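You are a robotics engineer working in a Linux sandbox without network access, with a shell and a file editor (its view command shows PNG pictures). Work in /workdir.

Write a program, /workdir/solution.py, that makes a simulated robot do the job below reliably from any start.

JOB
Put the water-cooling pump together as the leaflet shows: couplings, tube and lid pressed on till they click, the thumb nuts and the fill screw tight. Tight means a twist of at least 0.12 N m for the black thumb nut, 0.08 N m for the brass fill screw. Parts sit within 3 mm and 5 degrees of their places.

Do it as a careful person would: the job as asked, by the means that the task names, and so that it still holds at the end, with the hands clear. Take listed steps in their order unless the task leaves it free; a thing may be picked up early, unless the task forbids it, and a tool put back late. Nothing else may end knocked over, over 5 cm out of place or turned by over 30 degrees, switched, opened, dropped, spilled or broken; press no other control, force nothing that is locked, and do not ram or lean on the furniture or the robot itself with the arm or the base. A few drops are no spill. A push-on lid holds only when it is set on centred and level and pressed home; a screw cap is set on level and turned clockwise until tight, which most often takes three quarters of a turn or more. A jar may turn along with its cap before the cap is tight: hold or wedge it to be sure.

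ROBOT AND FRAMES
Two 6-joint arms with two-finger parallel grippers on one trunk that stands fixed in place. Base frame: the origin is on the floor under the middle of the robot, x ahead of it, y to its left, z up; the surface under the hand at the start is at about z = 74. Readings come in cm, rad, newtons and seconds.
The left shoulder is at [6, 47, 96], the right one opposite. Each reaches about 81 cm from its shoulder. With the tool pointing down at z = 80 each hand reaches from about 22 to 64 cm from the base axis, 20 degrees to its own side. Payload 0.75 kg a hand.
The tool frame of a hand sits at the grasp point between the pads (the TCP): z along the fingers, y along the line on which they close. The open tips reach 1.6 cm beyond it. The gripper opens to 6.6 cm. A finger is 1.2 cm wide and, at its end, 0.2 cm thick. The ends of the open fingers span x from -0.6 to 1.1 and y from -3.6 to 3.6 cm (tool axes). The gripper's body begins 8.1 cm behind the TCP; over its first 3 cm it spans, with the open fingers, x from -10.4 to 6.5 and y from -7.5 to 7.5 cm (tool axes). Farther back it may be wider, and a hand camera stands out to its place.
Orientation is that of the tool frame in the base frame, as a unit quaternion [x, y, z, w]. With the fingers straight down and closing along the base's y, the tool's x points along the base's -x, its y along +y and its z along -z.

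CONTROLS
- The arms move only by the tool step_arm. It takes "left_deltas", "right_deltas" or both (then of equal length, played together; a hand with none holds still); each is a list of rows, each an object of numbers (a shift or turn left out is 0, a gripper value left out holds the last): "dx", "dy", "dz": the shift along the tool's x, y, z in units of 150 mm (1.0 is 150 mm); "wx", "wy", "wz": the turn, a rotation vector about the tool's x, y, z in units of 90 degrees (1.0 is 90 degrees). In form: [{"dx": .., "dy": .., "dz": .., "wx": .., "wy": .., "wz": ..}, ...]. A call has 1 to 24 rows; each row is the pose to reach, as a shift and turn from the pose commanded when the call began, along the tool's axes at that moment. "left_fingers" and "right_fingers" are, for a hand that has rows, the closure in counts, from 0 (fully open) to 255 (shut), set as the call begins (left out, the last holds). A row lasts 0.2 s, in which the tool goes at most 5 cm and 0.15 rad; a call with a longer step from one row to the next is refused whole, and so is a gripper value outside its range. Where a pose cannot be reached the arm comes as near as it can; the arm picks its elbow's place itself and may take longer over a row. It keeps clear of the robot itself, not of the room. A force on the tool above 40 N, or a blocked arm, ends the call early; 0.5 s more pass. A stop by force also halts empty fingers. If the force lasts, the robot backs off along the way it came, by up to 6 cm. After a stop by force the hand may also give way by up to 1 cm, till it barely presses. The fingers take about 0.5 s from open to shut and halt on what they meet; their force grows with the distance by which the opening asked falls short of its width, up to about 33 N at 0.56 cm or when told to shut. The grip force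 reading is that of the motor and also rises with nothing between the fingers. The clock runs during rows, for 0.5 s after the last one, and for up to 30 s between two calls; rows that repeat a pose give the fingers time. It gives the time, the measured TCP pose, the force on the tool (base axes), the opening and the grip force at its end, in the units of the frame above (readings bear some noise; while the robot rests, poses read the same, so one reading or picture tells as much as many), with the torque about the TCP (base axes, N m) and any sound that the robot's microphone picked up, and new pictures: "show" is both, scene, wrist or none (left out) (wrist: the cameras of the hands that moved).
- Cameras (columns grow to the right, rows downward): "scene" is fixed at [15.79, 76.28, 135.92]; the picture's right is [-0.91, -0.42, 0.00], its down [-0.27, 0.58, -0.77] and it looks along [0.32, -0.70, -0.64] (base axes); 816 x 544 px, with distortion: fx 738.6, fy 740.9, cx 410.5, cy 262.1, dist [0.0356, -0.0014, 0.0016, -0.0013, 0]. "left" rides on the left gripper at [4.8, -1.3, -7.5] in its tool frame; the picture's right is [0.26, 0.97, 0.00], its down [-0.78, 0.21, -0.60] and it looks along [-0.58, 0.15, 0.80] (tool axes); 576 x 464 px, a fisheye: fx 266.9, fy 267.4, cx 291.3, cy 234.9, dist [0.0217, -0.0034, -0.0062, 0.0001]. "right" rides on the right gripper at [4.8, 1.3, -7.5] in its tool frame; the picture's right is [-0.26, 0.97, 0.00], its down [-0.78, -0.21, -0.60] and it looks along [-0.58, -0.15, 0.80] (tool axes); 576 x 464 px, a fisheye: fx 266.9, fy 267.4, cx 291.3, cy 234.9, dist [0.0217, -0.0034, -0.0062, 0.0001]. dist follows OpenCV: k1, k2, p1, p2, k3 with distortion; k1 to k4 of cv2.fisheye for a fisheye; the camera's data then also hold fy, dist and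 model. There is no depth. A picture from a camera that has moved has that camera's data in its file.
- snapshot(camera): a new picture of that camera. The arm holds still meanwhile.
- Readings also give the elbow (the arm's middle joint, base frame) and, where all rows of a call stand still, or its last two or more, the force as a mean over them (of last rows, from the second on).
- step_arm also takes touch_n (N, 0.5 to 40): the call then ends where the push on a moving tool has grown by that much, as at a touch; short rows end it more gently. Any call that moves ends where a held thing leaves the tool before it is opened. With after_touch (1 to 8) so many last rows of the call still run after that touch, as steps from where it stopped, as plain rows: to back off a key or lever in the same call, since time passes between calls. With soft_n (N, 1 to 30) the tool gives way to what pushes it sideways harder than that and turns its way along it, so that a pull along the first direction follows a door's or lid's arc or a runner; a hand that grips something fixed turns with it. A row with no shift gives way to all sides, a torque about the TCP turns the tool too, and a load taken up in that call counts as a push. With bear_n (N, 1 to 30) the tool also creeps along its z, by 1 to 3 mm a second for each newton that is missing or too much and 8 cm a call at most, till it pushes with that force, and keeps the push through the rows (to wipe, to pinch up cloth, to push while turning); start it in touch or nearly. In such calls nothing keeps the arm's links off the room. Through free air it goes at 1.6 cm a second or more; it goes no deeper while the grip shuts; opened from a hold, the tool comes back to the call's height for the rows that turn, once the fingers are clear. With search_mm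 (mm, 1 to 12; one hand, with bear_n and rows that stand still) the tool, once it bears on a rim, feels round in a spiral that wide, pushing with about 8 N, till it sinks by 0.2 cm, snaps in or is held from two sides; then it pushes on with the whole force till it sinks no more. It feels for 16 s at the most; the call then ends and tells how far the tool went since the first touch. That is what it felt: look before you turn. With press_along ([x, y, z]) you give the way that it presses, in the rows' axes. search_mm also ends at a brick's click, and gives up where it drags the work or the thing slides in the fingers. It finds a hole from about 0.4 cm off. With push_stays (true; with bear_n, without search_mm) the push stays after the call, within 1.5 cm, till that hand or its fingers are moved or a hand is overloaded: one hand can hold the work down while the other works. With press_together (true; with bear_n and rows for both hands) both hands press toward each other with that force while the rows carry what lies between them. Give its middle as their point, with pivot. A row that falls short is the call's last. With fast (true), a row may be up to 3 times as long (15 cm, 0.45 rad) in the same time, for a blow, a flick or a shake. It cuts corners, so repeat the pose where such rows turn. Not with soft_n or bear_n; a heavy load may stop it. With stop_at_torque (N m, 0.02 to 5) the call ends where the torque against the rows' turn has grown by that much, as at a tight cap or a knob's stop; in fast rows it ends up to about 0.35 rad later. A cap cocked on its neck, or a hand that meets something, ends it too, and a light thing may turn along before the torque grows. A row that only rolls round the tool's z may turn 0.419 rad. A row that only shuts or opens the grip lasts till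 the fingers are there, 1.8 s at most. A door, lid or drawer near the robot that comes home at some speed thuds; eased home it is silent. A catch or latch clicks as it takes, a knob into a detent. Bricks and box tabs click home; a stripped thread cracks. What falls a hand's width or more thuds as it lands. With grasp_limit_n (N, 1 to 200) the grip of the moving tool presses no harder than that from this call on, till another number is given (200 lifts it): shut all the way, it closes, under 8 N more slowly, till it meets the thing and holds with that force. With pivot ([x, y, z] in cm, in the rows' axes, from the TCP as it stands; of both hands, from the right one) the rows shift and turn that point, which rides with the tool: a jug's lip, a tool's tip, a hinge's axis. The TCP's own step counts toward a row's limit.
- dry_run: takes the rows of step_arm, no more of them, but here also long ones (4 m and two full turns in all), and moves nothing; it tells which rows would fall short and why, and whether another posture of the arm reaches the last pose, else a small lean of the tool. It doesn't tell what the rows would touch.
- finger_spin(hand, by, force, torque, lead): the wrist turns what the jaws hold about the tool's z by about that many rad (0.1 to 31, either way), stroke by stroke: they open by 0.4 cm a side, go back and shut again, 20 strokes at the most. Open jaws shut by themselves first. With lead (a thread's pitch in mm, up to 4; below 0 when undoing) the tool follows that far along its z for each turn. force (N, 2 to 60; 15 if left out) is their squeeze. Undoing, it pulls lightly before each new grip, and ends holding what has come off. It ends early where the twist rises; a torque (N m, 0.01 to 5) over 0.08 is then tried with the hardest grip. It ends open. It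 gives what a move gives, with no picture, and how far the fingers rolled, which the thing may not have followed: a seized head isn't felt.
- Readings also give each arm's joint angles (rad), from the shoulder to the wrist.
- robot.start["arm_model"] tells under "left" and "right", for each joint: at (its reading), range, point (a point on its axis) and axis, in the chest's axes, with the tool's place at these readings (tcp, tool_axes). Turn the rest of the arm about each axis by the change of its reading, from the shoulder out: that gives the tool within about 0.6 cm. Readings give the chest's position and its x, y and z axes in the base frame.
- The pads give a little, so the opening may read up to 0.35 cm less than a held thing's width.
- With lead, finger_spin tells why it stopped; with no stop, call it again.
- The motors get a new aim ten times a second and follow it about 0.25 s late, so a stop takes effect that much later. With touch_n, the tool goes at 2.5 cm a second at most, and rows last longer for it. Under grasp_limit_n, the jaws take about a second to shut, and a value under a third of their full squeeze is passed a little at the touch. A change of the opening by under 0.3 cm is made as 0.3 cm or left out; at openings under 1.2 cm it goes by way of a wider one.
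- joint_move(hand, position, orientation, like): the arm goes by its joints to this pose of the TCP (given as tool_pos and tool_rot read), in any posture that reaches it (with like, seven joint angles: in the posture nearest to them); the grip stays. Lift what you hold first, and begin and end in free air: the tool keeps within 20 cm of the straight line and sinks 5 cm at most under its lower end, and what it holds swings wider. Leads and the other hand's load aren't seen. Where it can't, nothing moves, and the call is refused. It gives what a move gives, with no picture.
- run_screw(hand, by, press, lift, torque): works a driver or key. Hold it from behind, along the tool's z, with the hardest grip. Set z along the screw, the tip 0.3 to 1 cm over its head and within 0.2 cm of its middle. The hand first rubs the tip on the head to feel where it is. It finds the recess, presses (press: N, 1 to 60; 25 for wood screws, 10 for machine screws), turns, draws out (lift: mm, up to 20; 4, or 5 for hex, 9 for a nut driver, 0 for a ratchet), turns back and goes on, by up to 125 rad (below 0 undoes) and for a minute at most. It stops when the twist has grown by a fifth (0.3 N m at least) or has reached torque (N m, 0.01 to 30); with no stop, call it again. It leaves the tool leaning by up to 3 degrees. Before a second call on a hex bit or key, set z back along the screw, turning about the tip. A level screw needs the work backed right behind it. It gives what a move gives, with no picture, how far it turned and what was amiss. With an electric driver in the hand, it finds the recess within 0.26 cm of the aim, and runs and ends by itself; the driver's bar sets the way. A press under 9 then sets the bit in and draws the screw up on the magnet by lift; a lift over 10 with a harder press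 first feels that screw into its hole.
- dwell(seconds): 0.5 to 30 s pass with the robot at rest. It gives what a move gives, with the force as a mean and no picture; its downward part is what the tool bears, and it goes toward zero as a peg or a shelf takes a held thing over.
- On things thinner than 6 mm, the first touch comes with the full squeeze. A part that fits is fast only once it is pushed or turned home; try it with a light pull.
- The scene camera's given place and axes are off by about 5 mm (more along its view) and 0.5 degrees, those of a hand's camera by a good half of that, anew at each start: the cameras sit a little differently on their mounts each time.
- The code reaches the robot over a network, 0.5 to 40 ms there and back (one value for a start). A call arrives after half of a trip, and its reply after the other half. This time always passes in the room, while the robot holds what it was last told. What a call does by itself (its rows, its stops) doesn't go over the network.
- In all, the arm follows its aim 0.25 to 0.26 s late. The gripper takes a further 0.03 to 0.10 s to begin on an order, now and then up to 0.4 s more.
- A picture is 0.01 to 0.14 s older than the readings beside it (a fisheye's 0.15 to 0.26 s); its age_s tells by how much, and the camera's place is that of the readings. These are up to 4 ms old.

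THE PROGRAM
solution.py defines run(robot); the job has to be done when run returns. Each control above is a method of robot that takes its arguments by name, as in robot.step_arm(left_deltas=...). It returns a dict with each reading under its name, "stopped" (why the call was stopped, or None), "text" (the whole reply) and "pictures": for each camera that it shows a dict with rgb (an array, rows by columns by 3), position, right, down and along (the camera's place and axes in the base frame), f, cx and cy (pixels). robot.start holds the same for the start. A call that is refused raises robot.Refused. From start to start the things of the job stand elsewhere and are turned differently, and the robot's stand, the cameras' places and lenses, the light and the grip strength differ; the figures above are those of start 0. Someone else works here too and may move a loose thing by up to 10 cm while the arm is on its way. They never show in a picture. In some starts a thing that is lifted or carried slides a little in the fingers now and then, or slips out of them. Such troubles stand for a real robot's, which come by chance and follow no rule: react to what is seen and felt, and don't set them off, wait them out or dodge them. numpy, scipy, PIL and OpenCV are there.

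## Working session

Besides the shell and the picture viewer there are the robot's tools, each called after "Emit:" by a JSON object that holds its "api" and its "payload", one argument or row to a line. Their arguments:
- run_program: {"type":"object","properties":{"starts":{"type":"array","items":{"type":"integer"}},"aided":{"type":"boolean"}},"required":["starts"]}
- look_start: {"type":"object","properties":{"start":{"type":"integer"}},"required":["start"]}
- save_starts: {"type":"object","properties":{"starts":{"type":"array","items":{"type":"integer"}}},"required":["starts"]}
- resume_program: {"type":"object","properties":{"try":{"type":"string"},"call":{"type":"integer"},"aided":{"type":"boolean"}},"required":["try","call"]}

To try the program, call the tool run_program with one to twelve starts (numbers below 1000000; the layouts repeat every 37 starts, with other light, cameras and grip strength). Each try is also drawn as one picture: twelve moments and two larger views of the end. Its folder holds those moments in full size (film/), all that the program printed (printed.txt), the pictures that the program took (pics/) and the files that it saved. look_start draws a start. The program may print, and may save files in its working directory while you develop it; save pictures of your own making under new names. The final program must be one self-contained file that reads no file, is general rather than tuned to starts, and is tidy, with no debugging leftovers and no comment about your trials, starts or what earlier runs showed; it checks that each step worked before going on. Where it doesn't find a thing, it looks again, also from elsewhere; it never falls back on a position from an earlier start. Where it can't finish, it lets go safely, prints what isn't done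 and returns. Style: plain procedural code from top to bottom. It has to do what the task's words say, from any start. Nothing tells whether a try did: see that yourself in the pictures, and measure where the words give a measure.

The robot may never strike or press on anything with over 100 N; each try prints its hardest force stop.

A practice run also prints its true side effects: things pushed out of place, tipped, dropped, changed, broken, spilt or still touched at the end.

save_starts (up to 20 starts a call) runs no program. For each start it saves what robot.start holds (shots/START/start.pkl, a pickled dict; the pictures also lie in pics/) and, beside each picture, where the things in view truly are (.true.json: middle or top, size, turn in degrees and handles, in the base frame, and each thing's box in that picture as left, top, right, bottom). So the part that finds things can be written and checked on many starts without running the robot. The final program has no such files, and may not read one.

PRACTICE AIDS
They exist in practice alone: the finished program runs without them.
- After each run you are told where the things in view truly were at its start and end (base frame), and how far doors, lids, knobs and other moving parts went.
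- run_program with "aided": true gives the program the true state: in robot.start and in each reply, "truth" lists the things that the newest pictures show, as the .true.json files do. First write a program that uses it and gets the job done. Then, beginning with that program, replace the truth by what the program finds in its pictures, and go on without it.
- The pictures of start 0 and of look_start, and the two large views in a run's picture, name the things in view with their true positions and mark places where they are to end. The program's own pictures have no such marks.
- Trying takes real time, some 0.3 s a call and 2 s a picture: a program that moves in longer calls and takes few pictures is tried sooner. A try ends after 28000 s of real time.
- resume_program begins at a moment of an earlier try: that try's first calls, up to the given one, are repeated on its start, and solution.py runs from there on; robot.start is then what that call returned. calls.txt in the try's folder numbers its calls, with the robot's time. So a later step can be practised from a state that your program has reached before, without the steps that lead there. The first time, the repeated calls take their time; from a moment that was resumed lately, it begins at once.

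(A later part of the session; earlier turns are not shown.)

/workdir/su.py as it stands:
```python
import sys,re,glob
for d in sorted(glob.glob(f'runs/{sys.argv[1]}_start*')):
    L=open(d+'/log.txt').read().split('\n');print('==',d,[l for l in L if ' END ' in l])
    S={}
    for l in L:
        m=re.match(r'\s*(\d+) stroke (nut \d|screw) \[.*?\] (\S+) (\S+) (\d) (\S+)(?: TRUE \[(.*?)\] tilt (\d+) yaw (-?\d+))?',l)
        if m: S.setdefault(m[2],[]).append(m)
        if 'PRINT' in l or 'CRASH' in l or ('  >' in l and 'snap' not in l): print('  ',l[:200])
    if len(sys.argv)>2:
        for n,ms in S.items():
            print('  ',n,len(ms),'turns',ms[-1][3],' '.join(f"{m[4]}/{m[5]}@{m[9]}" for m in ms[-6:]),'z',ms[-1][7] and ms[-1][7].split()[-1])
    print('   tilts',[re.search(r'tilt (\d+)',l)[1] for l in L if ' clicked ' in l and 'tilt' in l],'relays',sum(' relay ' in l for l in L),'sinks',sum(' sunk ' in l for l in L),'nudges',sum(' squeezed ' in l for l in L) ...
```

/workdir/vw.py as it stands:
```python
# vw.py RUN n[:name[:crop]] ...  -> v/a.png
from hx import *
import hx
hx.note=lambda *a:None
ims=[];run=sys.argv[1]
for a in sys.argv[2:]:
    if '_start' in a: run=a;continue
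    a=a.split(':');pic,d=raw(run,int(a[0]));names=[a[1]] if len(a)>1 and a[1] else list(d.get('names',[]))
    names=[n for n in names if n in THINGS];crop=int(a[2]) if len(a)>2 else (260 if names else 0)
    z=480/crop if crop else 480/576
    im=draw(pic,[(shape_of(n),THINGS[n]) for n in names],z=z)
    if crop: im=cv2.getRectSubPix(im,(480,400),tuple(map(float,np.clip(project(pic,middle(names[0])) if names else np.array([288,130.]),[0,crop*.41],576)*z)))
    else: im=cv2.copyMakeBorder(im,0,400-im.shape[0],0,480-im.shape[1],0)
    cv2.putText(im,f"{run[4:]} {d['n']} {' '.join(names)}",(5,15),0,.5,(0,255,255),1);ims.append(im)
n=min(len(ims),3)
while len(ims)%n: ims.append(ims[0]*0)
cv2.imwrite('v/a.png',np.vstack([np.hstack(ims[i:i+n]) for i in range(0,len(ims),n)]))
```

Emit:
{"api": "run_program", "payload": {
  "starts": [148,150,151,152,153,154,155,157,159,179,180,182],
  "aided": true
}}

```text
start 148: the program ran to its end; ended at 1973 s after 1212 calls; force stops 0; side effects: none; picture: runs/051_start148/film.png
truly, at the start (base frame, cm): pump body middle [40.5, 5.2, 77.4], turned -3.0 degrees; orange impeller middle [50.9, 15.2, 75.1], turned 76.0 degrees; red seal ring middle [31.4, 32.6, 75.5], turned -88.0 degrees; white pump top middle [42.0, 22.0, 75.6], turned -74.0 degrees; blue strainer middle [48.1, -11.3, 76.8], turned -36.0 degrees; black thumb nut middle [43.6, -13.7, 74.7], turned 34.0 degrees; black thumb nut middle [47.7, -2.8, 74.7], turned 103.0 degrees; black thumb nut middle [30.4, 24.7, 74.7], turned 179.0 degrees; black thumb nut middle [31.4, -3.2, 74.7], turned -149.0 degrees; chrome hose coupling middle [38.6, -28.0, 74.9], turned -37.0 degrees; chrome hose coupling middle [22.7, -25.9, 74.9], turned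 29.0 degrees; clear reservoir tube middle [26.1, -15.9, 76.3], turned 144.0 degrees; black reservoir lid middle [55.8, -0.2, 75.0], turned 7.0 degrees; brass fill screw middle [29.2, -29.2, 75.0], turned -151.0 degrees; fitting holder middle [36.6, -13.0, 74.7], turned -90.0 degrees; seal holder middle [31.4, 32.6, 74.9], turned -88.0 degrees
truly, at the end (base frame, cm): pump body middle [33.2, 10.8, 77.4], turned 8.0 degrees; white pump top middle [33.1, 10.8, 79.6], turned 8.0 degrees; black thumb nut middle [39.0, 13.5, 80.9], turned -178.0 degrees; black thumb nut middle [26.9, 11.9, 80.9], turned -105.0 degrees; black thumb nut middle [27.4, 8.1, 80.9], turned -125.0 degrees; black thumb nut middle [39.5, 9.7, 80.9], turned 24.0 degrees; chrome hose coupling middle [36.3, 9.7, 81.2], turned 41.0 degrees; clear reservoir tube middle [31.3, 10.6, 84.7], turned 173.0 degrees; black reservoir lid middle [31.3, 10.6, 89.5], turned 24.0 degrees; brass fill screw middle [31.3, 10.6, 90.8], turned 61.0 degrees; key switch middle [34.7, -41.9, 75.5], turned -90.0 degrees; key switch middle [34.7, -45.5, 75.5], turned -90.0 degrees; key switch middle [34.7, -49.1, 75.5], turned -90.0 degrees; key switch middle [38.5, -41.9, 75.5], turned -90.0 degrees; key switch middle [38.5, -45.5, 75.5], turned -90.0 degrees; switch holder middle [36.6, -45.5, 74.6], turned -90.0 degrees
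13 mounted; 0 mishaps

start 150: the program ran to its end; ended at 1504 s after 685 calls; force stops 0; side effects: none; picture: runs/051_start150/film.png
truly, at the start (base frame, cm): pump body middle [39.1, 3.4, 77.4], turned 175.0 degrees; orange impeller middle [22.3, 27.4, 75.1], turned 52.0 degrees; red seal ring middle [31.0, 24.8, 75.5], turned -78.0 degrees; white pump top middle [49.0, 24.3, 75.6], turned -60.0 degrees; blue strainer middle [44.8, -19.2, 76.8], turned -177.0 degrees; black thumb nut middle [24.0, -1.1, 74.7], turned 118.0 degrees; black thumb nut middle [38.2, -10.5, 74.7], turned 9.0 degrees; black thumb nut middle [19.7, -9.6, 74.7], turned -157.0 degrees; black thumb nut middle [36.6, 17.4, 74.7], turned -79.0 degrees; chrome hose coupling middle [47.1, 12.8, 74.9], turned 130.0 degrees; chrome hose coupling middle [22.4, 4.5, 74.9], turned -120.0 degrees; clear reservoir tube middle [24.0, 11.9, 76.3], turned -53.0 degrees; black reservoir lid middle [50.3, -13.9, 75.0], turned -80.0 degrees; brass fill screw middle [37.5, -5.9, 75.0], turned 89.0 degrees; fitting holder middle [31.6, -18.0, 74.7], turned -90.0 degrees; seal holder middle [31.0, 24.8, 74.9], turned -78.0 degrees
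truly, at the end (base frame, cm): pump body middle [31.2, 5.3, 77.4], turned 57.0 degrees; orange impeller middle [30.2, 3.7, 77.9], turned 109.0 degrees; red seal ring middle [36.5, 9.5, 76.8], turned -65.0 degrees; white pump top middle [52.8, 14.2, 75.6], turned 58.0 degrees; blue strainer middle [44.8, -19.2, 76.8], turned -177.0 degrees; black thumb nut middle [47.0, -29.7, 74.7], turned 131.0 degrees; black thumb nut middle [38.2, -10.5, 74.7], turned 9.0 degrees; black thumb nut middle [19.7, -9.6, 74.7], turned -157.0 degrees; black thumb nut middle [24.8, 14.0, 74.7], turned -91.0 degrees; chrome hose coupling middle [56.8, 34.1, 75.7], turned 89.0 degrees; chrome hose coupling middle [48.6, 32.0, 75.7], turned 59.0 degrees; clear reservoir tube middle [38.7, 37.9, 76.3], turned -75.0 degrees; black reservoir lid middle [50.3, -13.9, 75.0], turned -80.0 degrees; brass fill screw middle [48.2, 40.2, 75.0], turned 99.0 degrees; key switch middle [29.7, -46.9, 75.5], turned -90.0 degrees; key switch middle [33.5, -46.9, 75.5], turned -90.0 degrees
1 mounted; 8 mishaps

start 151: the program ran to its end; ended at 2036 s after 1189 calls; force stops 0; side effects: none; picture: runs/051_start151/film.png
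truly, at the start (base frame, cm): pump body middle [36.8, -5.0, 77.4], turned 146.0 degrees; orange impeller middle [37.3, 9.8, 75.1], turned 148.0 degrees; red seal ring middle [38.1, 20.2, 75.5], turned -72.0 degrees; white pump top middle [55.8, 13.0, 75.6], turned 50.0 degrees; blue strainer middle [25.8, -27.0, 76.8], turned 86.0 degrees; black thumb nut middle [52.8, -12.0, 74.7], turned 46.0 degrees; black thumb nut middle [33.8, -17.6, 74.7], turned -137.0 degrees; black thumb nut middle [53.4, -42.4, 74.7], turned -56.0 degrees; black thumb nut middle [30.2, -25.3, 74.7], turned 104.0 degrees; chrome hose coupling middle [38.5, -43.1, 74.9], turned -56.0 degrees; chrome hose coupling middle [59.8, -13.2, 74.9], turned -44.0 degrees; clear reservoir tube middle [49.9, -20.5, 76.3], turned 22.0 degrees; black reservoir lid middle [31.7, -31.7, 75.0], turned 132.0 degrees; brass fill screw middle [48.3, -29.3, 75.0], turned -141.0 degrees; fitting holder middle [41.6, -28.0, 74.7], turned -90.0 degrees; seal holder middle [38.1, 20.2, 74.9], turned -72.0 degrees
truly, at the end (base frame, cm): pump body middle [30.4, -5.3, 77.4], turned 108.0 degrees; white pump top middle [30.4, -5.3, 79.6], turned 107.0 degrees; blue strainer middle [31.0, -7.0, 83.0], turned 140.0 degrees; black thumb nut middle [34.1, -10.5, 80.9], turned -145.0 degrees; black thumb nut middle [26.7, 0.0, 80.9], turned 31.0 degrees; black thumb nut middle [30.5, -11.6, 80.9], turned 131.0 degrees; black thumb nut middle [30.4, 1.1, 80.9], turned -76.0 degrees; chrome hose coupling middle [28.1, -2.9, 81.2], turned 128.0 degrees; chrome hose coupling middle [30.9, -2.0, 81.2], turned 116.0 degrees; clear reservoir tube middle [31.0, -7.0, 84.7], turned -115.0 degrees; black reservoir lid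 middle [31.0, -7.0, 89.5], turned 167.0 degrees; brass fill screw middle [31.0, -7.0, 90.8], turned 122.0 degrees; key switch middle [39.7, -56.9, 75.5], turned -90.0 degrees; key switch middle [43.5, -56.9, 75.5], turned -90.0 degrees; key switch middle [39.7, -60.5, 75.5], turned -90.0 degrees; fitting holder middle [41.6, -28.0, 74.7], turned -90.0 degrees
13 mounted; 2 mishaps

start 152: the program ran to its end; ended at 1900 s after 1164 calls; force stops 0; side effects: none; picture: runs/051_start152/film.png
truly, at the start (base frame, cm): pump body middle [45.1, -6.3, 77.4], turned 11.0 degrees; orange impeller middle [32.7, 5.6, 75.1], turned -30.0 degrees; red seal ring middle [31.2, 20.0, 75.5], turned -91.0 degrees; white pump top middle [51.5, 18.9, 75.6], turned 85.0 degrees; blue strainer middle [47.2, -19.2, 76.8], turned -166.0 degrees; black thumb nut middle [33.0, -35.6, 74.7], turned 11.0 degrees; black thumb nut middle [55.5, -31.4, 74.7], turned -131.0 degrees; black thumb nut middle [31.9, -8.7, 74.7], turned -22.0 degrees; black thumb nut middle [26.0, -17.8, 74.7], turned 78.0 degrees; chrome hose coupling middle [61.8, -32.5, 74.9], turned -102.0 degrees; chrome hose coupling middle [35.3, -21.1, 74.9], turned -61.0 degrees; clear reservoir tube middle [50.1, 4.6, 76.3], turned 176.0 degrees; black reservoir lid middle [52.2, -16.9, 75.0], turned 88.0 degrees; brass fill screw middle [60.6, 5.9, 75.0], turned 93.0 degrees; fitting holder middle [41.6, -23.0, 74.7], turned -90.0 degrees; seal holder middle [31.2, 20.0, 74.9], turned -91.0 degrees
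truly, at the end (base frame, cm): pump body middle [31.6, -3.8, 77.4], turned -74.0 degrees; white pump top middle [31.5, -3.7, 79.6], turned -74.0 degrees; blue strainer middle [31.0, -2.0, 83.0], turned 109.0 degrees; black thumb nut middle [31.4, -10.2, 80.9], turned -164.0 degrees; black thumb nut middle [28.0, 1.5, 80.9], turned 61.0 degrees; black thumb nut middle [35.1, -9.1, 80.9], turned 114.0 degrees; black thumb nut middle [31.7, 2.6, 80.9], turned -124.0 degrees; chrome hose coupling middle [30.9, -7.1, 81.2], turned -62.0 degrees; chrome hose coupling middle [33.8, -6.2, 81.1], turned -59.0 degrees; clear reservoir tube middle [31.0, -2.0, 84.7], turned 76.0 degrees; black reservoir lid middle [31.0, -2.0, 89.5], turned -61.0 degrees; brass fill screw middle [31.0, -2.0, 90.8], turned -81.0 degrees; key switch middle [39.7, -51.9, 75.5], turned -90.0 degrees; key switch middle [39.7, -55.5, 75.5], turned -90.0 degrees; key switch middle [43.5, -51.9, 75.5], turned -90.0 degrees; switch holder middle [41.6, -55.5, 74.6], turned -90.0 degrees
13 mounted; 1 mishaps

start 153: the program ran to its end; ended at 2081 s after 1274 calls; force stops 0; side effects: none; picture: runs/051_start153/film.png
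truly, at the start (base frame, cm): pump body middle [51.5, 9.5, 77.4], turned 178.0 degrees; orange impeller middle [34.3, 14.9, 75.1], turned -143.0 degrees; red seal ring middle [35.0, 32.4, 75.5], turned -73.0 degrees; white pump top middle [51.2, 23.7, 75.6], turned -11.0 degrees; blue strainer middle [33.1, -4.1, 76.8], turned -53.0 degrees; black thumb nut middle [39.6, 17.0, 74.7], turned 171.0 degrees; black thumb nut middle [29.3, 7.4, 74.7], turned 42.0 degrees; black thumb nut middle [31.2, -23.6, 74.7], turned 139.0 degrees; black thumb nut middle [52.0, 1.2, 74.7], turned 158.0 degrees; chrome hose coupling middle [30.3, -15.0, 74.9], turned -163.0 degrees; chrome hose coupling middle [60.0, 0.2, 74.9], turned 45.0 degrees; clear reservoir tube middle [53.5, -16.9, 76.3], turned 132.0 degrees; black reservoir lid middle [32.8, -29.8, 75.0], turned 168.0 degrees; brass fill screw middle [51.2, -28.1, 75.0], turned 127.0 degrees; seal holder middle [35.0, 32.4, 74.9], turned -73.0 degrees; fitting holder middle [41.6, -13.0, 74.7], turned -90.0 degrees
truly, at the end (base frame, cm): pump body middle [40.2, 12.9, 77.4], turned -149.0 degrees; white pump top middle [40.2, 12.9, 79.6], turned -149.0 degrees; blue strainer middle [41.7, 13.9, 83.0], turned -126.0 degrees; black thumb nut middle [36.0, 8.2, 80.9], turned -27.0 degrees; black thumb nut middle [44.5, 17.7, 80.9], turned -102.0 degrees; black thumb nut middle [34.0, 11.4, 80.9], turned -27.0 degrees; black thumb nut middle [46.4, 14.4, 80.9], turned -41.0 degrees; chrome hose coupling middle [36.8, 12.7, 81.1], turned 87.0 degrees; chrome hose coupling middle [38.3, 10.1, 81.1], turned -78.0 degrees; clear reservoir tube middle [41.7, 13.9, 84.7], turned -134.0 degrees; black reservoir lid middle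 [41.7, 13.9, 89.5], turned -151.0 degrees; brass fill screw middle [41.7, 13.9, 90.8], turned 55.0 degrees; key switch middle [39.7, -41.9, 75.5], turned -90.0 degrees; key switch middle [39.7, -45.5, 75.5], turned -90.0 degrees; key switch middle [39.7, -49.1, 75.5], turned -90.0 degrees; seal holder middle [35.0, 32.4, 74.9], turned -73.0 degrees
13 mounted; 0 mishaps

start 154: the program ran to its end; ended at 2445 s after 1455 calls; force stops 0; side effects: none; picture: runs/051_start154/film.png
truly, at the start (base frame, cm): pump body middle [52.7, 17.5, 77.4], turned -94.0 degrees; orange impeller middle [42.9, 20.3, 75.1], turned 67.0 degrees; red seal ring middle [26.6, 20.5, 75.5], turned -65.0 degrees; white pump top middle [26.8, 3.3, 75.6], turned -64.0 degrees; blue strainer middle [40.2, -3.1, 76.8], turned 24.0 degrees; black thumb nut middle [46.7, -13.2, 74.7], turned -124.0 degrees; black thumb nut middle [46.0, -27.8, 74.7], turned 57.0 degrees; black thumb nut middle [35.5, -36.2, 74.7], turned 124.0 degrees; black thumb nut middle [54.8, -28.5, 74.7], turned 173.0 degrees; chrome hose coupling middle [43.9, -37.7, 74.9], turned 159.0 degrees; chrome hose coupling middle [45.6, -6.9, 74.9], turned -160.0 degrees; clear reservoir tube middle [40.3, 5.4, 76.3], turned -60.0 degrees; black reservoir lid middle [48.0, -19.9, 75.0], turned 115.0 degrees; brass fill screw middle [26.8, -9.4, 75.0], turned -47.0 degrees; fitting holder middle [36.6, -23.0, 74.7], turned -90.0 degrees; seal holder middle [26.6, 20.5, 74.9], turned -65.0 degrees
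truly, at the end (base frame, cm): pump body middle [47.7, 26.4, 77.4], turned -86.0 degrees; white pump top middle [47.8, 26.4, 79.6], turned -86.0 degrees; blue strainer middle [47.6, 28.2, 83.0], turned 19.0 degrees; black thumb nut middle [45.3, 32.4, 80.9], turned 114.0 degrees; black thumb nut middle [50.1, 20.5, 80.9], turned -87.0 degrees; black thumb nut middle [46.3, 20.2, 80.9], turned -5.0 degrees; black thumb nut middle [49.1, 32.7, 80.9], turned 60.0 degrees; chrome hose coupling middle [49.5, 23.5, 81.1], turned 119.0 degrees; chrome hose coupling middle [46.5, 23.3, 81.2], turned 77.0 degrees; clear reservoir tube middle [47.6, 28.2, 84.7], turned 113.0 degrees; black reservoir lid middle [47.6, 28.2, 89.5], turned 168.0 degrees; brass fill screw middle [47.6, 28.2, 90.8], turned -164.0 degrees; key switch middle [34.7, -51.9, 75.5], turned -90.0 degrees; key switch middle [38.5, -51.9, 75.5], turned -90.0 degrees; key switch middle [34.7, -55.5, 75.5], turned -90.0 degrees; key switch middle [38.5, -55.5, 75.5], turned -90.0 degrees
13 mounted; 1 mishaps

start 155: the program ran to its end; ended at 2111 s after 1253 calls; force stops 0; side effects: none; picture: runs/051_start155/film.png
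truly, at the start (base frame, cm): pump body middle [38.3, 10.3, 77.4], turned 89.0 degrees; orange impeller middle [49.9, 17.0, 75.1], turned -111.0 degrees; red seal ring middle [30.0, 24.7, 75.5], turned -101.0 degrees; white pump top middle [46.2, 29.2, 75.6], turned -127.0 degrees; blue strainer middle [37.2, -2.6, 76.8], turned -43.0 degrees; black thumb nut middle [44.6, -4.9, 74.7], turned -29.0 degrees; black thumb nut middle [24.0, -20.9, 74.7], turned -111.0 degrees; black thumb nut middle [28.2, -22.2, 74.7], turned -148.0 degrees; black thumb nut middle [25.1, 5.6, 74.7], turned 46.0 degrees; chrome hose coupling middle [46.4, -10.1, 74.9], turned -79.0 degrees; chrome hose coupling middle [49.9, 9.0, 74.9], turned 176.0 degrees; clear reservoir tube middle [25.2, -12.3, 76.3], turned 167.0 degrees; black reservoir lid middle [28.3, -28.5, 75.0], turned -119.0 degrees; brass fill screw middle [44.5, -17.4, 75.0], turned -13.0 degrees; fitting holder middle [36.6, -18.0, 74.7], turned -90.0 degrees; seal holder middle [30.0, 24.7, 74.9], turned -101.0 degrees
truly, at the end (base frame, cm): pump body middle [35.3, 10.3, 77.4], turned 72.0 degrees; white pump top middle [35.4, 10.3, 79.6], turned 72.0 degrees; blue strainer middle [34.8, 8.6, 83.0], turned 87.0 degrees; black thumb nut middle [35.2, 3.9, 80.9], turned 134.0 degrees; black thumb nut middle [39.1, 15.5, 80.9], turned -116.0 degrees; black thumb nut middle [35.5, 16.7, 80.9], turned 20.0 degrees; black thumb nut middle [31.6, 5.1, 80.9], turned 159.0 degrees; chrome hose coupling middle [37.7, 12.7, 81.2], turned -84.0 degrees; chrome hose coupling middle [34.9, 13.6, 81.2], turned 66.0 degrees; clear reservoir tube middle [34.8, 8.6, 84.7], turned 55.0 degrees; black reservoir lid middle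 [34.8, 8.6, 89.5], turned 15.0 degrees; brass fill screw middle [34.8, 8.6, 90.8], turned 56.0 degrees; key switch middle [34.7, -46.9, 75.5], turned -90.0 degrees; key switch middle [34.7, -50.5, 75.5], turned -90.0 degrees; key switch middle [38.5, -46.9, 75.5], turned -90.0 degrees; key switch middle [34.7, -54.1, 75.5], turned -90.0 degrees
13 mounted; 0 mishaps

start 157: the program ran to its end; ended at 2012 s after 1281 calls; force stops 0; side effects: none; picture: runs/051_start157/film.png
truly, at the start (base frame, cm): pump body middle [38.9, 12.0, 77.4], turned -87.0 degrees; orange impeller middle [48.2, 47.5, 75.1], turned -106.0 degrees; red seal ring middle [26.6, 32.5, 75.5], turned -68.0 degrees; white pump top middle [42.1, 31.9, 75.6], turned -54.0 degrees; blue strainer middle [48.7, -9.8, 76.8], turned 162.0 degrees; black thumb nut middle [52.9, 9.9, 74.7], turned 29.0 degrees; black thumb nut middle [50.8, -1.7, 74.7], turned 48.0 degrees; black thumb nut middle [43.4, -11.6, 74.7], turned -157.0 degrees; black thumb nut middle [30.5, -8.3, 74.7], turned -125.0 degrees; chrome hose coupling middle [48.7, 10.6, 74.9], turned -74.0 degrees; chrome hose coupling middle [31.6, -22.5, 74.9], turned -116.0 degrees; clear reservoir tube middle [25.6, 11.7, 76.3], turned 28.0 degrees; black reservoir lid middle [58.1, 16.7, 75.0], turned 22.0 degrees; brass fill screw middle [27.3, -0.1, 75.0], turned 5.0 degrees; fitting holder middle [36.6, -8.0, 74.7], turned -90.0 degrees; seal holder middle [26.6, 32.5, 74.9], turned -68.0 degrees
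truly, at the end (base frame, cm): pump body middle [36.6, 12.9, 77.4], turned -92.0 degrees; white pump top middle [36.6, 13.0, 79.6], turned -92.0 degrees; black thumb nut middle [34.5, 6.9, 80.9], turned 26.0 degrees; black thumb nut middle [34.8, 19.1, 80.9], turned -151.0 degrees; black thumb nut middle [38.6, 19.0, 80.9], turned -15.0 degrees; black thumb nut middle [38.3, 6.8, 80.9], turned 31.0 degrees; chrome hose coupling middle [38.0, 9.9, 81.2], turned -114.0 degrees; chrome hose coupling middle [35.0, 10.0, 81.1], turned 97.0 degrees; clear reservoir tube middle [36.7, 14.8, 84.7], turned 104.0 degrees; black reservoir lid middle [36.7, 14.8, 89.5], turned -151.0 degrees; brass fill screw middle [36.7, 14.8, 90.8], turned -109.0 degrees; key switch middle [34.7, -44.1, 75.5], turned -90.0 degrees; key switch middle [34.7, -40.5, 75.5], turned -90.0 degrees; key switch middle [34.7, -36.9, 75.5], turned -90.0 degrees; key switch middle [38.5, -44.1, 75.5], turned -90.0 degrees; key switch middle [38.5, -40.5, 75.5], turned -90.0 degrees
13 mounted; 1 mishaps

start 159: the program ran to its end; ended at 2564 s after 1518 calls; force stops 0; side effects: none; picture: runs/051_start159/film.png
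truly, at the start (base frame, cm): pump body middle [45.9, 5.4, 77.4], turned 179.0 degrees; orange impeller middle [29.8, 11.5, 75.1], turned -128.0 degrees; red seal ring middle [37.2, 28.8, 75.5], turned -93.0 degrees; white pump top middle [52.7, 25.2, 75.6], turned -37.0 degrees; blue strainer middle [56.9, -1.7, 76.8], turned -96.0 degrees; black thumb nut middle [33.0, -9.9, 74.7], turned -98.0 degrees; black thumb nut middle [46.2, -37.6, 74.7], turned -109.0 degrees; black thumb nut middle [49.7, -29.2, 74.7], turned -120.0 degrees; black thumb nut middle [59.1, -34.6, 74.7], turned -116.0 degrees; chrome hose coupling middle [43.9, -5.8, 74.9], turned 22.0 degrees; chrome hose coupling middle [51.4, -9.4, 74.9], turned -7.0 degrees; clear reservoir tube middle [61.1, -26.6, 76.3], turned 93.0 degrees; black reservoir lid middle [30.0, 0.2, 75.0], turned 11.0 degrees; brass fill screw middle [34.5, -29.7, 75.0], turned 93.0 degrees; fitting holder middle [41.6, -23.0, 74.7], turned -90.0 degrees; seal holder middle [37.2, 28.8, 74.9], turned -93.0 degrees
truly, at the end (base frame, cm): pump body middle [41.8, 15.8, 77.4], turned -171.0 degrees; white pump top middle [41.8, 15.8, 79.6], turned -171.0 degrees; blue strainer middle [43.6, 16.1, 83.0], turned 177.0 degrees; black thumb nut middle [36.1, 13.0, 80.9], turned 110.0 degrees; black thumb nut middle [47.5, 18.6, 80.9], turned 111.0 degrees; black thumb nut middle [48.1, 14.9, 80.9], turned 76.0 degrees; black thumb nut middle [35.5, 16.7, 80.9], turned 69.0 degrees; chrome hose coupling middle [39.1, 13.8, 81.2], turned -110.0 degrees; chrome hose coupling middle [38.6, 16.8, 81.1], turned -90.0 degrees; clear reservoir tube middle [43.6, 16.0, 84.7], turned 24.0 degrees; black reservoir lid middle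 [43.6, 16.0, 89.5], turned -129.0 degrees; brass fill screw middle [43.6, 16.0, 90.8], turned 22.0 degrees; key switch middle [39.7, -51.9, 75.5], turned -90.0 degrees; key switch middle [39.7, -55.5, 75.5], turned -90.0 degrees; seal holder middle [37.2, 28.8, 74.9], turned -93.0 degrees; key switch middle [43.5, -51.9, 75.5], turned -90.0 degrees
13 mounted; 2 mishaps

start 179: the program ran to its end; ended at 1923 s after 1165 calls; force stops 0; side effects: none; picture: runs/051_start179/film.png
truly, at the start (base frame, cm): pump body middle [54.5, 0.1, 77.4], turned -27.0 degrees; orange impeller middle [41.5, 2.9, 75.1], turned 63.0 degrees; red seal ring middle [34.4, 29.7, 75.5], turned -81.0 degrees; white pump top middle [57.8, 24.7, 75.6], turned -64.0 degrees; blue strainer middle [49.7, -10.6, 76.8], turned 136.0 degrees; black thumb nut middle [42.0, 12.5, 74.7], turned 155.0 degrees; black thumb nut middle [48.4, -27.4, 74.7], turned -75.0 degrees; black thumb nut middle [49.0, -16.8, 74.7], turned 70.0 degrees; black thumb nut middle [39.4, -3.7, 74.7], turned -166.0 degrees; chrome hose coupling middle [33.3, 1.3, 74.9], turned 140.0 degrees; chrome hose coupling middle [29.8, -14.3, 74.9], turned -82.0 degrees; clear reservoir tube middle [50.8, -37.4, 76.3], turned -149.0 degrees; black reservoir lid middle [30.0, -26.5, 75.0], turned 136.0 degrees; brass fill screw middle [61.3, -26.5, 75.0], turned 16.0 degrees; seal holder middle [34.4, 29.7, 74.9], turned -81.0 degrees; fitting holder middle [41.6, -23.0, 74.7], turned -90.0 degrees
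truly, at the end (base frame, cm): pump body middle [31.1, 1.2, 77.4], turned 72.0 degrees; white pump top middle [31.0, 1.3, 79.6], turned 72.0 degrees; blue strainer middle [30.4, -0.4, 83.0], turned 147.0 degrees; black thumb nut middle [34.7, 6.5, 80.9], turned -55.0 degrees; black thumb nut middle [27.4, -4.0, 80.9], turned 35.0 degrees; black thumb nut middle [31.0, -5.2, 80.9], turned -134.0 degrees; black thumb nut middle [31.1, 7.6, 80.9], turned -15.0 degrees; chrome hose coupling middle [33.4, 3.7, 81.1], turned 58.0 degrees; chrome hose coupling middle [30.5, 4.6, 81.2], turned 179.0 degrees; clear reservoir tube middle [30.5, -0.4, 84.7], turned -157.0 degrees; black reservoir lid middle [30.5, -0.4, 89.5], turned 143.0 degrees; brass fill screw middle [30.5, -0.4, 90.8], turned -122.0 degrees; key switch middle [39.7, -51.9, 75.5], turned -90.0 degrees; seal holder middle [34.4, 29.7, 74.9], turned -81.0 degrees; key switch middle [43.5, -51.9, 75.5], turned -90.0 degrees; key switch middle [39.7, -59.1, 75.5], turned -90.0 degrees
13 mounted; 3 mishaps

start 180: the program ran to its end; ended at 1989 s after 1230 calls; force stops 0; side effects: none; picture: runs/051_start180/film.png
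truly, at the start (base frame, cm): pump body middle [46.4, 4.6, 77.4], turned -89.0 degrees; orange impeller middle [31.9, 12.7, 75.1], turned -132.0 degrees; red seal ring middle [35.0, 28.2, 75.5], turned -75.0 degrees; white pump top middle [55.5, 27.7, 75.6], turned 6.0 degrees; blue strainer middle [31.2, -21.3, 76.8], turned 105.0 degrees; black thumb nut middle [58.6, -8.4, 74.7], turned -153.0 degrees; black thumb nut middle [62.5, -15.0, 74.7], turned 168.0 degrees; black thumb nut middle [48.2, -8.0, 74.7], turned -13.0 degrees; black thumb nut middle [53.1, -24.9, 74.7], turned -134.0 degrees; chrome hose coupling middle [57.9, -3.7, 74.9], turned -38.0 degrees; chrome hose coupling middle [32.2, 2.0, 74.9], turned 8.0 degrees; clear reservoir tube middle [41.0, 19.2, 76.3], turned 92.0 degrees; black reservoir lid middle [50.6, 18.9, 75.0], turned -48.0 degrees; brass fill screw middle [37.5, 10.3, 75.0], turned -145.0 degrees; fitting holder middle [41.6, -18.0, 74.7], turned -90.0 degrees; seal holder middle [35.0, 28.2, 74.9], turned -75.0 degrees
truly, at the end (base frame, cm): pump body middle [30.0, 3.6, 77.4], turned -82.0 degrees; white pump top middle [30.0, 3.6, 79.6], turned -82.0 degrees; blue strainer middle [29.7, 5.4, 83.0], turned -6.0 degrees; black thumb nut middle [27.2, 9.4, 80.9], turned 32.0 degrees; black thumb nut middle [31.0, 9.9, 80.9], turned 12.0 degrees; black thumb nut middle [32.8, -2.2, 80.9], turned 162.0 degrees; black thumb nut middle [29.0, -2.7, 80.9], turned 74.0 degrees; chrome hose coupling middle [28.9, 0.4, 81.1], turned -70.0 degrees; chrome hose coupling middle [31.9, 0.8, 81.1], turned -18.0 degrees; clear reservoir tube middle [29.7, 5.4, 84.7], turned -25.0 degrees; black reservoir lid middle [29.7, 5.4,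 89.5], turned -68.0 degrees; brass fill screw middle [29.7, 5.4, 90.8], turned 65.0 degrees; key switch middle [39.7, -46.9, 75.5], turned -90.0 degrees; key switch middle [39.7, -50.5, 75.5], turned -90.0 degrees; key switch middle [39.7, -54.1, 75.5], turned -90.0 degrees; key switch middle [43.5, -46.9, 75.5], turned -90.0 degrees
13 mounted; 1 mishaps

start 182: the program ran to its end; ended at 2277 s after 1324 calls; force stops 0; side effects: none; picture: runs/051_start182/film.png
truly, at the start (base frame, cm): pump body middle [45.3, 8.0, 77.4], turned -179.0 degrees; orange impeller middle [29.8, 22.0, 75.1], turned 19.0 degrees; red seal ring middle [38.9, 23.7, 75.5], turned -66.0 degrees; white pump top middle [56.1, 21.0, 75.6], turned -20.0 degrees; blue strainer middle [60.8, 7.6, 76.8], turned 173.0 degrees; black thumb nut middle [61.1, -6.0, 74.7], turned 30.0 degrees; black thumb nut middle [33.0, -1.7, 74.7], turned -7.0 degrees; black thumb nut middle [36.0, -8.0, 74.7], turned -153.0 degrees; black thumb nut middle [32.9, 4.2, 74.7], turned -121.0 degrees; chrome hose coupling middle [28.8, -32.6, 74.9], turned -67.0 degrees; chrome hose coupling middle [34.7, -29.5, 74.9], turned 15.0 degrees; clear reservoir tube middle [31.6, -21.6, 76.3], turned -66.0 degrees; black reservoir lid middle [43.1, -32.6, 75.0], turned 0.0 degrees; brass fill screw middle [52.5, -7.8, 75.0], turned 66.0 degrees; fitting holder middle [41.6, -18.0, 74.7], turned -90.0 degrees; seal holder middle [38.9, 23.7, 74.9], turned -66.0 degrees
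truly, at the end (base frame, cm): pump body middle [40.3, 16.5, 77.4], turned -167.0 degrees; white pump top middle [40.2, 16.4, 79.6], turned -167.0 degrees; blue strainer middle [42.0, 16.9, 83.0], turned 81.0 degrees; black thumb nut middle [33.9, 16.9, 80.9], turned -128.0 degrees; black thumb nut middle [45.8, 19.7, 80.9], turned -138.0 degrees; black thumb nut middle [34.8, 13.2, 80.9], turned 0.0 degrees; black thumb nut middle [46.6, 16.0, 80.9], turned 46.0 degrees; chrome hose coupling middle [37.0, 17.2, 81.1], turned -11.0 degrees; chrome hose coupling middle [37.7, 14.3, 81.2], turned -159.0 degrees; clear reservoir tube middle [42.0, 16.9, 84.7], turned -19.0 degrees; black reservoir lid middle [42.0, 16.9, 89.5], turned -140.0 degrees; brass fill screw middle [42.0, 16.9, 90.8], turned -10.0 degrees; key switch middle [39.7, -46.9, 75.5], turned -90.0 degrees; key switch middle [39.7, -50.5, 75.5], turned -90.0 degrees; key switch middle [39.7, -54.1, 75.5], turned -90.0 degrees; key switch middle [43.5, -46.9, 75.5], turned -90.0 degrees
13 mounted; 2 mishaps
```

```bash
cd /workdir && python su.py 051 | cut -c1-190
```

```text
== runs/051_start148 ['1212 END t 1973.2 cpu 64.39']
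   1212 PRINT The pump is assembled.
   tilts ['1', '2', '0', '0'] relays 9 sinks 14 nudges 0
== runs/051_start150 [' 685 END t 1503.9 cpu 118.41']
    163   > ['stopped in row 12 (left hand): the held thing left the tool; the commanded pose is now the measured one']
    163 PRINT ring: stopped in row 12 (left hand): the held thing left the tool; the commanded pose is now the measured one
    243 PRINT ring: the ring is not where it was
    317 PRINT ring: the ring is not where it was
    368 PRINT ring: the ring is not where it was
    447 PRINT ring: the ring is not where it was
    498 PRINT ring: the ring is not where it was
    629 PRINT ring: the ring is not where it was
    680 PRINT ring: the ring is not where it was
    685 PRINT Not done: ring, top, nut 1, nut 2, nut 3, nut 4, coupling 1, coupling 2, strainer, tube, lid, screw
   tilts [] relays 14 sinks 1 nudges 0
== runs/051_start151 ['1189 END t 2035.7 cpu 66.81']
    190 PRINT top: the fingers do not get down to the top
   1009 PRINT tube: the tube has slid in the fingers
   1189 PRINT The pump is assembled.
   tilts ['3', '2', '0', '0'] relays 8 sinks 15 nudges 0
== runs/051_start152 ['1164 END t 1899.8 cpu 62.97']
    813 PRINT coupling 2: the coupling 2 is not where it was
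   1164 PRINT The pump is assembled.
   tilts ['0', '2', '0', '0'] relays 7 sinks 13 nudges 0
== runs/051_start153 ['1274 END t 2081.2 cpu 66.95']
   1274 PRINT The pump is assembled.
   tilts ['2', '2', '0', '0'] relays 12 sinks 13 nudges 0
== runs/051_start154 ['1455 END t 2445.2 cpu 76.97']
    240 PRINT top: the top does not go in
   1455 PRINT The pump is assembled.
   tilts ['1', '2', '0', '0'] relays 11 sinks 29 nudges 1
== runs/051_start155 ['1253 END t 2110.5 cpu 69.59']
   1253 PRINT The pump is assembled.
   tilts ['2', '2', '0', '0'] relays 9 sinks 16 nudges 0
== runs/051_start157 ['1281 END t 2012.5 cpu 63.02']
   1032   > ['stopped in row 5 (left hand): the held thing left the tool; the commanded pose is now the measured one']
   1032 PRINT tube: stopped in row 5 (left hand): the held thing left the tool; the commanded pose is now the measured one
   1281 PRINT The pump is assembled.
   tilts ['1', '1', '0', '0'] relays 12 sinks 15 nudges 0
== runs/051_start159 ['1518 END t 2564.2 cpu 76.54']
    194 PRINT impeller: the impeller has slid in the fingers
    326 PRINT nut 1: the nut 1 is not where it was
   1518 PRINT The pump is assembled.
   tilts ['1', '0', '0', '0'] relays 14 sinks 19 nudges 0
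== runs/051_start179 ['1165 END t 1923.1 cpu 75.05']
    134   > ['stopped in row 7 (left hand): the held thing left the tool; the commanded pose is now the measured one']
    136 PRINT impeller: stopped in row 7 (left hand): the held thing left the tool; the commanded pose is now the measured one
    145 PRINT impeller: the body is not where it was
   1048 PRINT screw: the hand can't take the screw to its seat
   1165 PRINT The pump is assembled.
   tilts ['2', '2', '0', '0'] relays 6 sinks 13 nudges 0
== runs/051_start180 ['1230 END t 1988.9 cpu 66.99']
    240 PRINT nut 1: the nut 1 is not where it was
   1230 PRINT The pump is assembled.
   tilts ['1', '1', '0', '0'] relays 9 sinks 13 nudges 1
== runs/051_start182 ['1324 END t 2276.8 cpu 74.89']
     76   > ['stopped in row 5 (left hand): the held thing left the tool; the commanded pose is now the measured one']
     76 PRINT impeller: stopped in row 5 (left hand): the held thing left the tool; the commanded pose is now the measured one
    823 PRINT coupling 1: the coupling 1 is not where it was
   1324 PRINT The pump is assembled.
   tilts ['2', '1', '0', '0'] relays 11 sinks 14 nudges 1
```

```bash
cd /workdir && sed -n '/===== ring/,$p' runs/051_start150/log.txt | cut -c1-170 | head -110
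```

```text
 148 ===== ring t 298.7 cpu 38.3
 149 bring ring left [31.63 27.04 77.01]
 152 check ring 0.99 251 [-0.03  0.05  0.02 -0.   -0.   -0.  ]
 158 took ring 0.32 0.45
 160 grip ring 0.99 [-0.    0.01 -0.07  0.02 -0.    0.03] 0.32
 163   > ['stopped in row 12 (left hand): the held thing left the tool; the commanded pose is now the measured one']
 163 PRINT ring: stopped in row 12 (left hand): the held thing left the tool; the commanded pose is now the measured one
 165 ===== ring t 329.1 cpu 38.63
 190 seen ring 0.55 [33.92  9.83 74.19] [ 0. -0.  1.]
 190 seen ring 0.83 [35.17 10.55 76.97] [0.58 0.67 0.46]
 190 seen ring 0.82 [35.17 10.55 76.97] [0.58 0.67 0.46]
 190 seen ring 0.3 [34.97 10.4  76.75] [ 0.09 -0.55  0.83]
 190 seen ring 0.23 [36.65 11.01 79.06] [ 0.37 -0.46  0.81]
 190 seen ring 0.16 [33.78  2.06 78.51] [ 0. -0.  1.]
 191 pump right 0 [33.    0.   73.97] ['nut 3'] 8.05
 192 relay nut 3 right [24.41 -1.08 76.05] 0 0 [ 47. -30.  74.]
 196 check nut 3 0.85 63 [ 0.08  0.07  0.05  0.   -0.    0.09]
 201 took nut 3 1.48 1.55
 203 grip nut 3 0.92 [-0.02 -0.01 -0.    0.   -0.   -0.09] 1.45
 207 grip nut 3 0.82 [-0.03 -0.02  0.02 -0.    0.02 -0.09] 1.45
 209 down nut 3 [-0.03  0.16 -0.07  0.01  0.    0.  ]
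 216 check nut 3 0.98 63 [-0.06  0.02  0.01  0.   -0.    0.  ]
 217 pump right 0 [33.    0.   73.97] [] 7.25
 221 check body 0.9 683 [-0.1   0.05  0.05  0.01  0.   -0.  ]
 226 took body 5.57 5.6
 229 slid [-0.42 -0.11 -0.64 -0.    0.01  0.01] [-0.5  1.2 -3.9]
 236 check body 0.86 666 [ 0.61  0.17  0.01  0.   -0.    0.19]
 237 relay ring left [33.15 11.64 78.37] -20 0 [29.01 11.82 76.46]
 243 check ring 0.08 220 [-0.39 -1.1   0.    0.01 -0.   -0.08]
 243 PRINT ring: the ring is not where it was
 245 ===== ring t 509.2 cpu 53.88
 265 seen ring 0.15 [40.82 -1.67 74.19] [ 0. -0.  1.]
 265 seen ring 0.15 [40.82 -1.67 74.19] [ 0. -0.  1.]
 265 seen ring 0.79 [40.07 -0.11 76.92] [ 0.79 -0.38  0.48]
 265 seen ring 0.78 [40.07 -0.1  76.92] [ 0.79 -0.39  0.48]
 265 seen ring 0.77 [40.06 -0.04 77.04] [ 0.78 -0.39  0.49]
 265 seen ring 0.32 [38.    0.99 80.14] [ 0.61 -0.29  0.73]
 265 seen ring 0.21 [31.68 -0.96 78.53] [-0.12  0.13  0.98]
 266 pump right 0 [31.    4.   74.01] ['coupling 2'] 6.65
 267 relay coupling 2 left [22.93  4.96 76.  ] 35 0 [40.27 23.59 74.85]
 271 flipped 0.58
 271 check coupling 2 0.72 133 [ 0.11  0.01 -0.03 -0.01  0.01 -0.01]
 278 took coupling 2 1.68 1.7
 280 grip coupling 2 0.69 [-0.02  0.03 -0.11 -0.   -0.03  0.01] 1.68
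 283 grip coupling 2 0.82 [-0.05 -0.02 -0.17 -0.    0.02 -0.01] 1.65
 285 down coupling 2 [-0.28 -0.1   0.06  0.    0.01 -0.  ]
 292 flipped 0.59
 292 check coupling 2 0.71 134 [ 0.05  0.02 -0.02 -0.   -0.   -0.02]
 293 pump right 0 [31.    4.   74.01] [] 6.35
 298 check body 0.9 680 [-0.02  0.01  0.02  0.    0.    0.  ]
 301 took body 5.57 5.6
 303 slid [ 1.8  -1.3  -0.44 -0.02 -0.   -0.03] [ 4.2 -3.3 -3.5]
 310 check body 0.86 697 [ 0.06  0.02  0.01  0.   -0.   -0.  ]
 311 relay ring left [38.64 -1.91 78.31] -20 0 [25.   11.82 76.46]
 317 check ring 0.1 227 [-0.68  1.18  0.    0.01  0.01 -0.35]
 317 PRINT ring: the ring is not where it was
 319 ===== ring t 672.1 cpu 62.54
 345 seen ring 0.68 [38.22  5.33 74.19] [0. 0. 1.]
 345 seen ring 0.6 [38.13  5.44 74.19] [ 0. -0.  1.]
 345 seen ring 0.5 [38.21  5.37 74.19] [0. 0. 1.]
 345 seen ring 0.79 [39.35  4.93 76.91] [ 0.88 -0.1   0.47]
 345 seen ring 0.79 [39.35  4.93 76.9 ] [ 0.88 -0.1   0.47]
 345 seen ring 0.36 [31.35  1.74 77.98] [-0.19  0.08  0.98]
 345 seen ring 0.29 [37.82  3.79 80.35] [ 0.95 -0.02  0.3 ]
 345 seen ring 0.26 [37.67  2.84 80.92] [ 0.96 -0.03  0.28]
 346 pump right 0 [29.    6.   74.01] [] 6.21
 349 check body 0.89 677 [ 0.02  0.04 -0.    0.   -0.   -0.  ]
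 352 took body 5.57 5.55
 354 slid [ 1.77 -1.06 -0.52 -0.02 -0.01 -0.03] [ 6.7  4.2 -2.3]
 361 check body 0.88 697 [ 0.03  0.19  0.03  0.   -0.   -0.09]
 362 relay ring left [38.61  2.75 78.31] -20 0 [45.06  2.17 76.46]
 368 check ring 0.02 223 [0.54 0.29 0.   0.   0.   0.05]
 368 PRINT ring: the ring is not where it was
 370 ===== ring t 802.9 cpu 73.22
 392 seen ring 0.63 [32.88 10.57 74.19] [0. 0. 1.]
 392 seen ring 0.58 [34.24  9.96 74.19] [ 0. -0.  1.]
 392 seen ring 0.56 [34.29  9.95 74.19] [-0.  0.  1.]
 392 seen ring 0.81 [34.58 10.59 76.8 ] [0.78 0.43 0.47]
 392 seen ring 0.43 [34.31 10.43 76.63] [-0.12 -0.28  0.95]
 392 seen ring 0.41 [34.32 10.44 76.62] [-0.13 -0.28  0.95]
 392 seen ring 0.17 [32.68 12.14 80.67] [0.8  0.37 0.47]
 392 seen ring 0.18 [30.6   3.1  78.56] [-0. -0.  1.]
 393 relay coupling 1 left [46.91 13.31 75.61] -34 0 [57. 34. 74.]
 397 flipped 0.49
 397 check coupling 1 0.59 100 [0.03 0.22 0.   0.   0.   0.01]
 403 took coupling 1 1.65 1.7
 405 grip coupling 1 0.84 [ 0.01  0.07 -0.05 -0.    0.    0.02] 1.65
 411 grip coupling 1 0.77 [ 0.02  0.05 -0.02 -0.   -0.01  0.01] 1.65
 413 down coupling 1 [ 0.17 -0.07  0.03 -0.   -0.   -0.  ]
 421 flipped 0.41
 421 check coupling 1 0.68 145 [0.   0.4  0.13 0.   0.   0.01]
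 422 pump right 0 [33.    0.   74.03] [] 6.35
 428 check body 0.91 680 [-0.14 -0.13  0.02 -0.    0.    0.  ]
 431 took body 5.57 5.55
 434 slid [-0.71  0.17 -0.7  -0.    0.01  0.01] [ 4.2 11.2 -8.1]
 440 check body 0.84 678 [0.71 0.24 0.02 0.01 0.   0.19]
 441 relay ring left [35.23  8.38 78.2 ] -20 0 [29.01 11.82 76.46]
 447 check ring 0.02 223 [-0.2   0.38  0.   -0.    0.    0.15]
 447 PRINT ring: the ring is not where it was
 449 ===== ring t 988.5 cpu 88.27
 469 seen ring 0.63 [38.96  0.47 74.19] [-0. -0.  1.]
 469 seen ring 0.8 [39.96  0.82 76.95] [ 0.84 -0.28  0.46]
 469 seen ring 0.79 [39.96  0.82 76.97] [ 0.84 -0.28  0.47]
 469 seen ring 0.28 [38.58  3.46 80.36] [ 0.79 -0.2   0.58]
 469 seen ring 0.19 [31.54 -0.58 78.56] [ 0.   -0.01  1.  ]
 470 pump right 0 [31.    4.   74.02] [] 5.98
 475 check body 0.89 656 [ 0.03  0.08  0.03  0.   -0.    0.01]
 481 took body 5.57 5.6
 483 slid [ 1.07 -1.15 -0.62 -0.02  0.01 -0.03] [ -7.1 -18.9  -5.5]
 491 check body 0.88 698 [ 0.08  0.04  0.03  0.   -0.   -0.11]
```

```bash
cd /workdir && python vw.py 051_start150 174:body:330 177:body:330 181:body:330 221:body:330 243:ring:300 298:body:330
```

```text
(no output)
```

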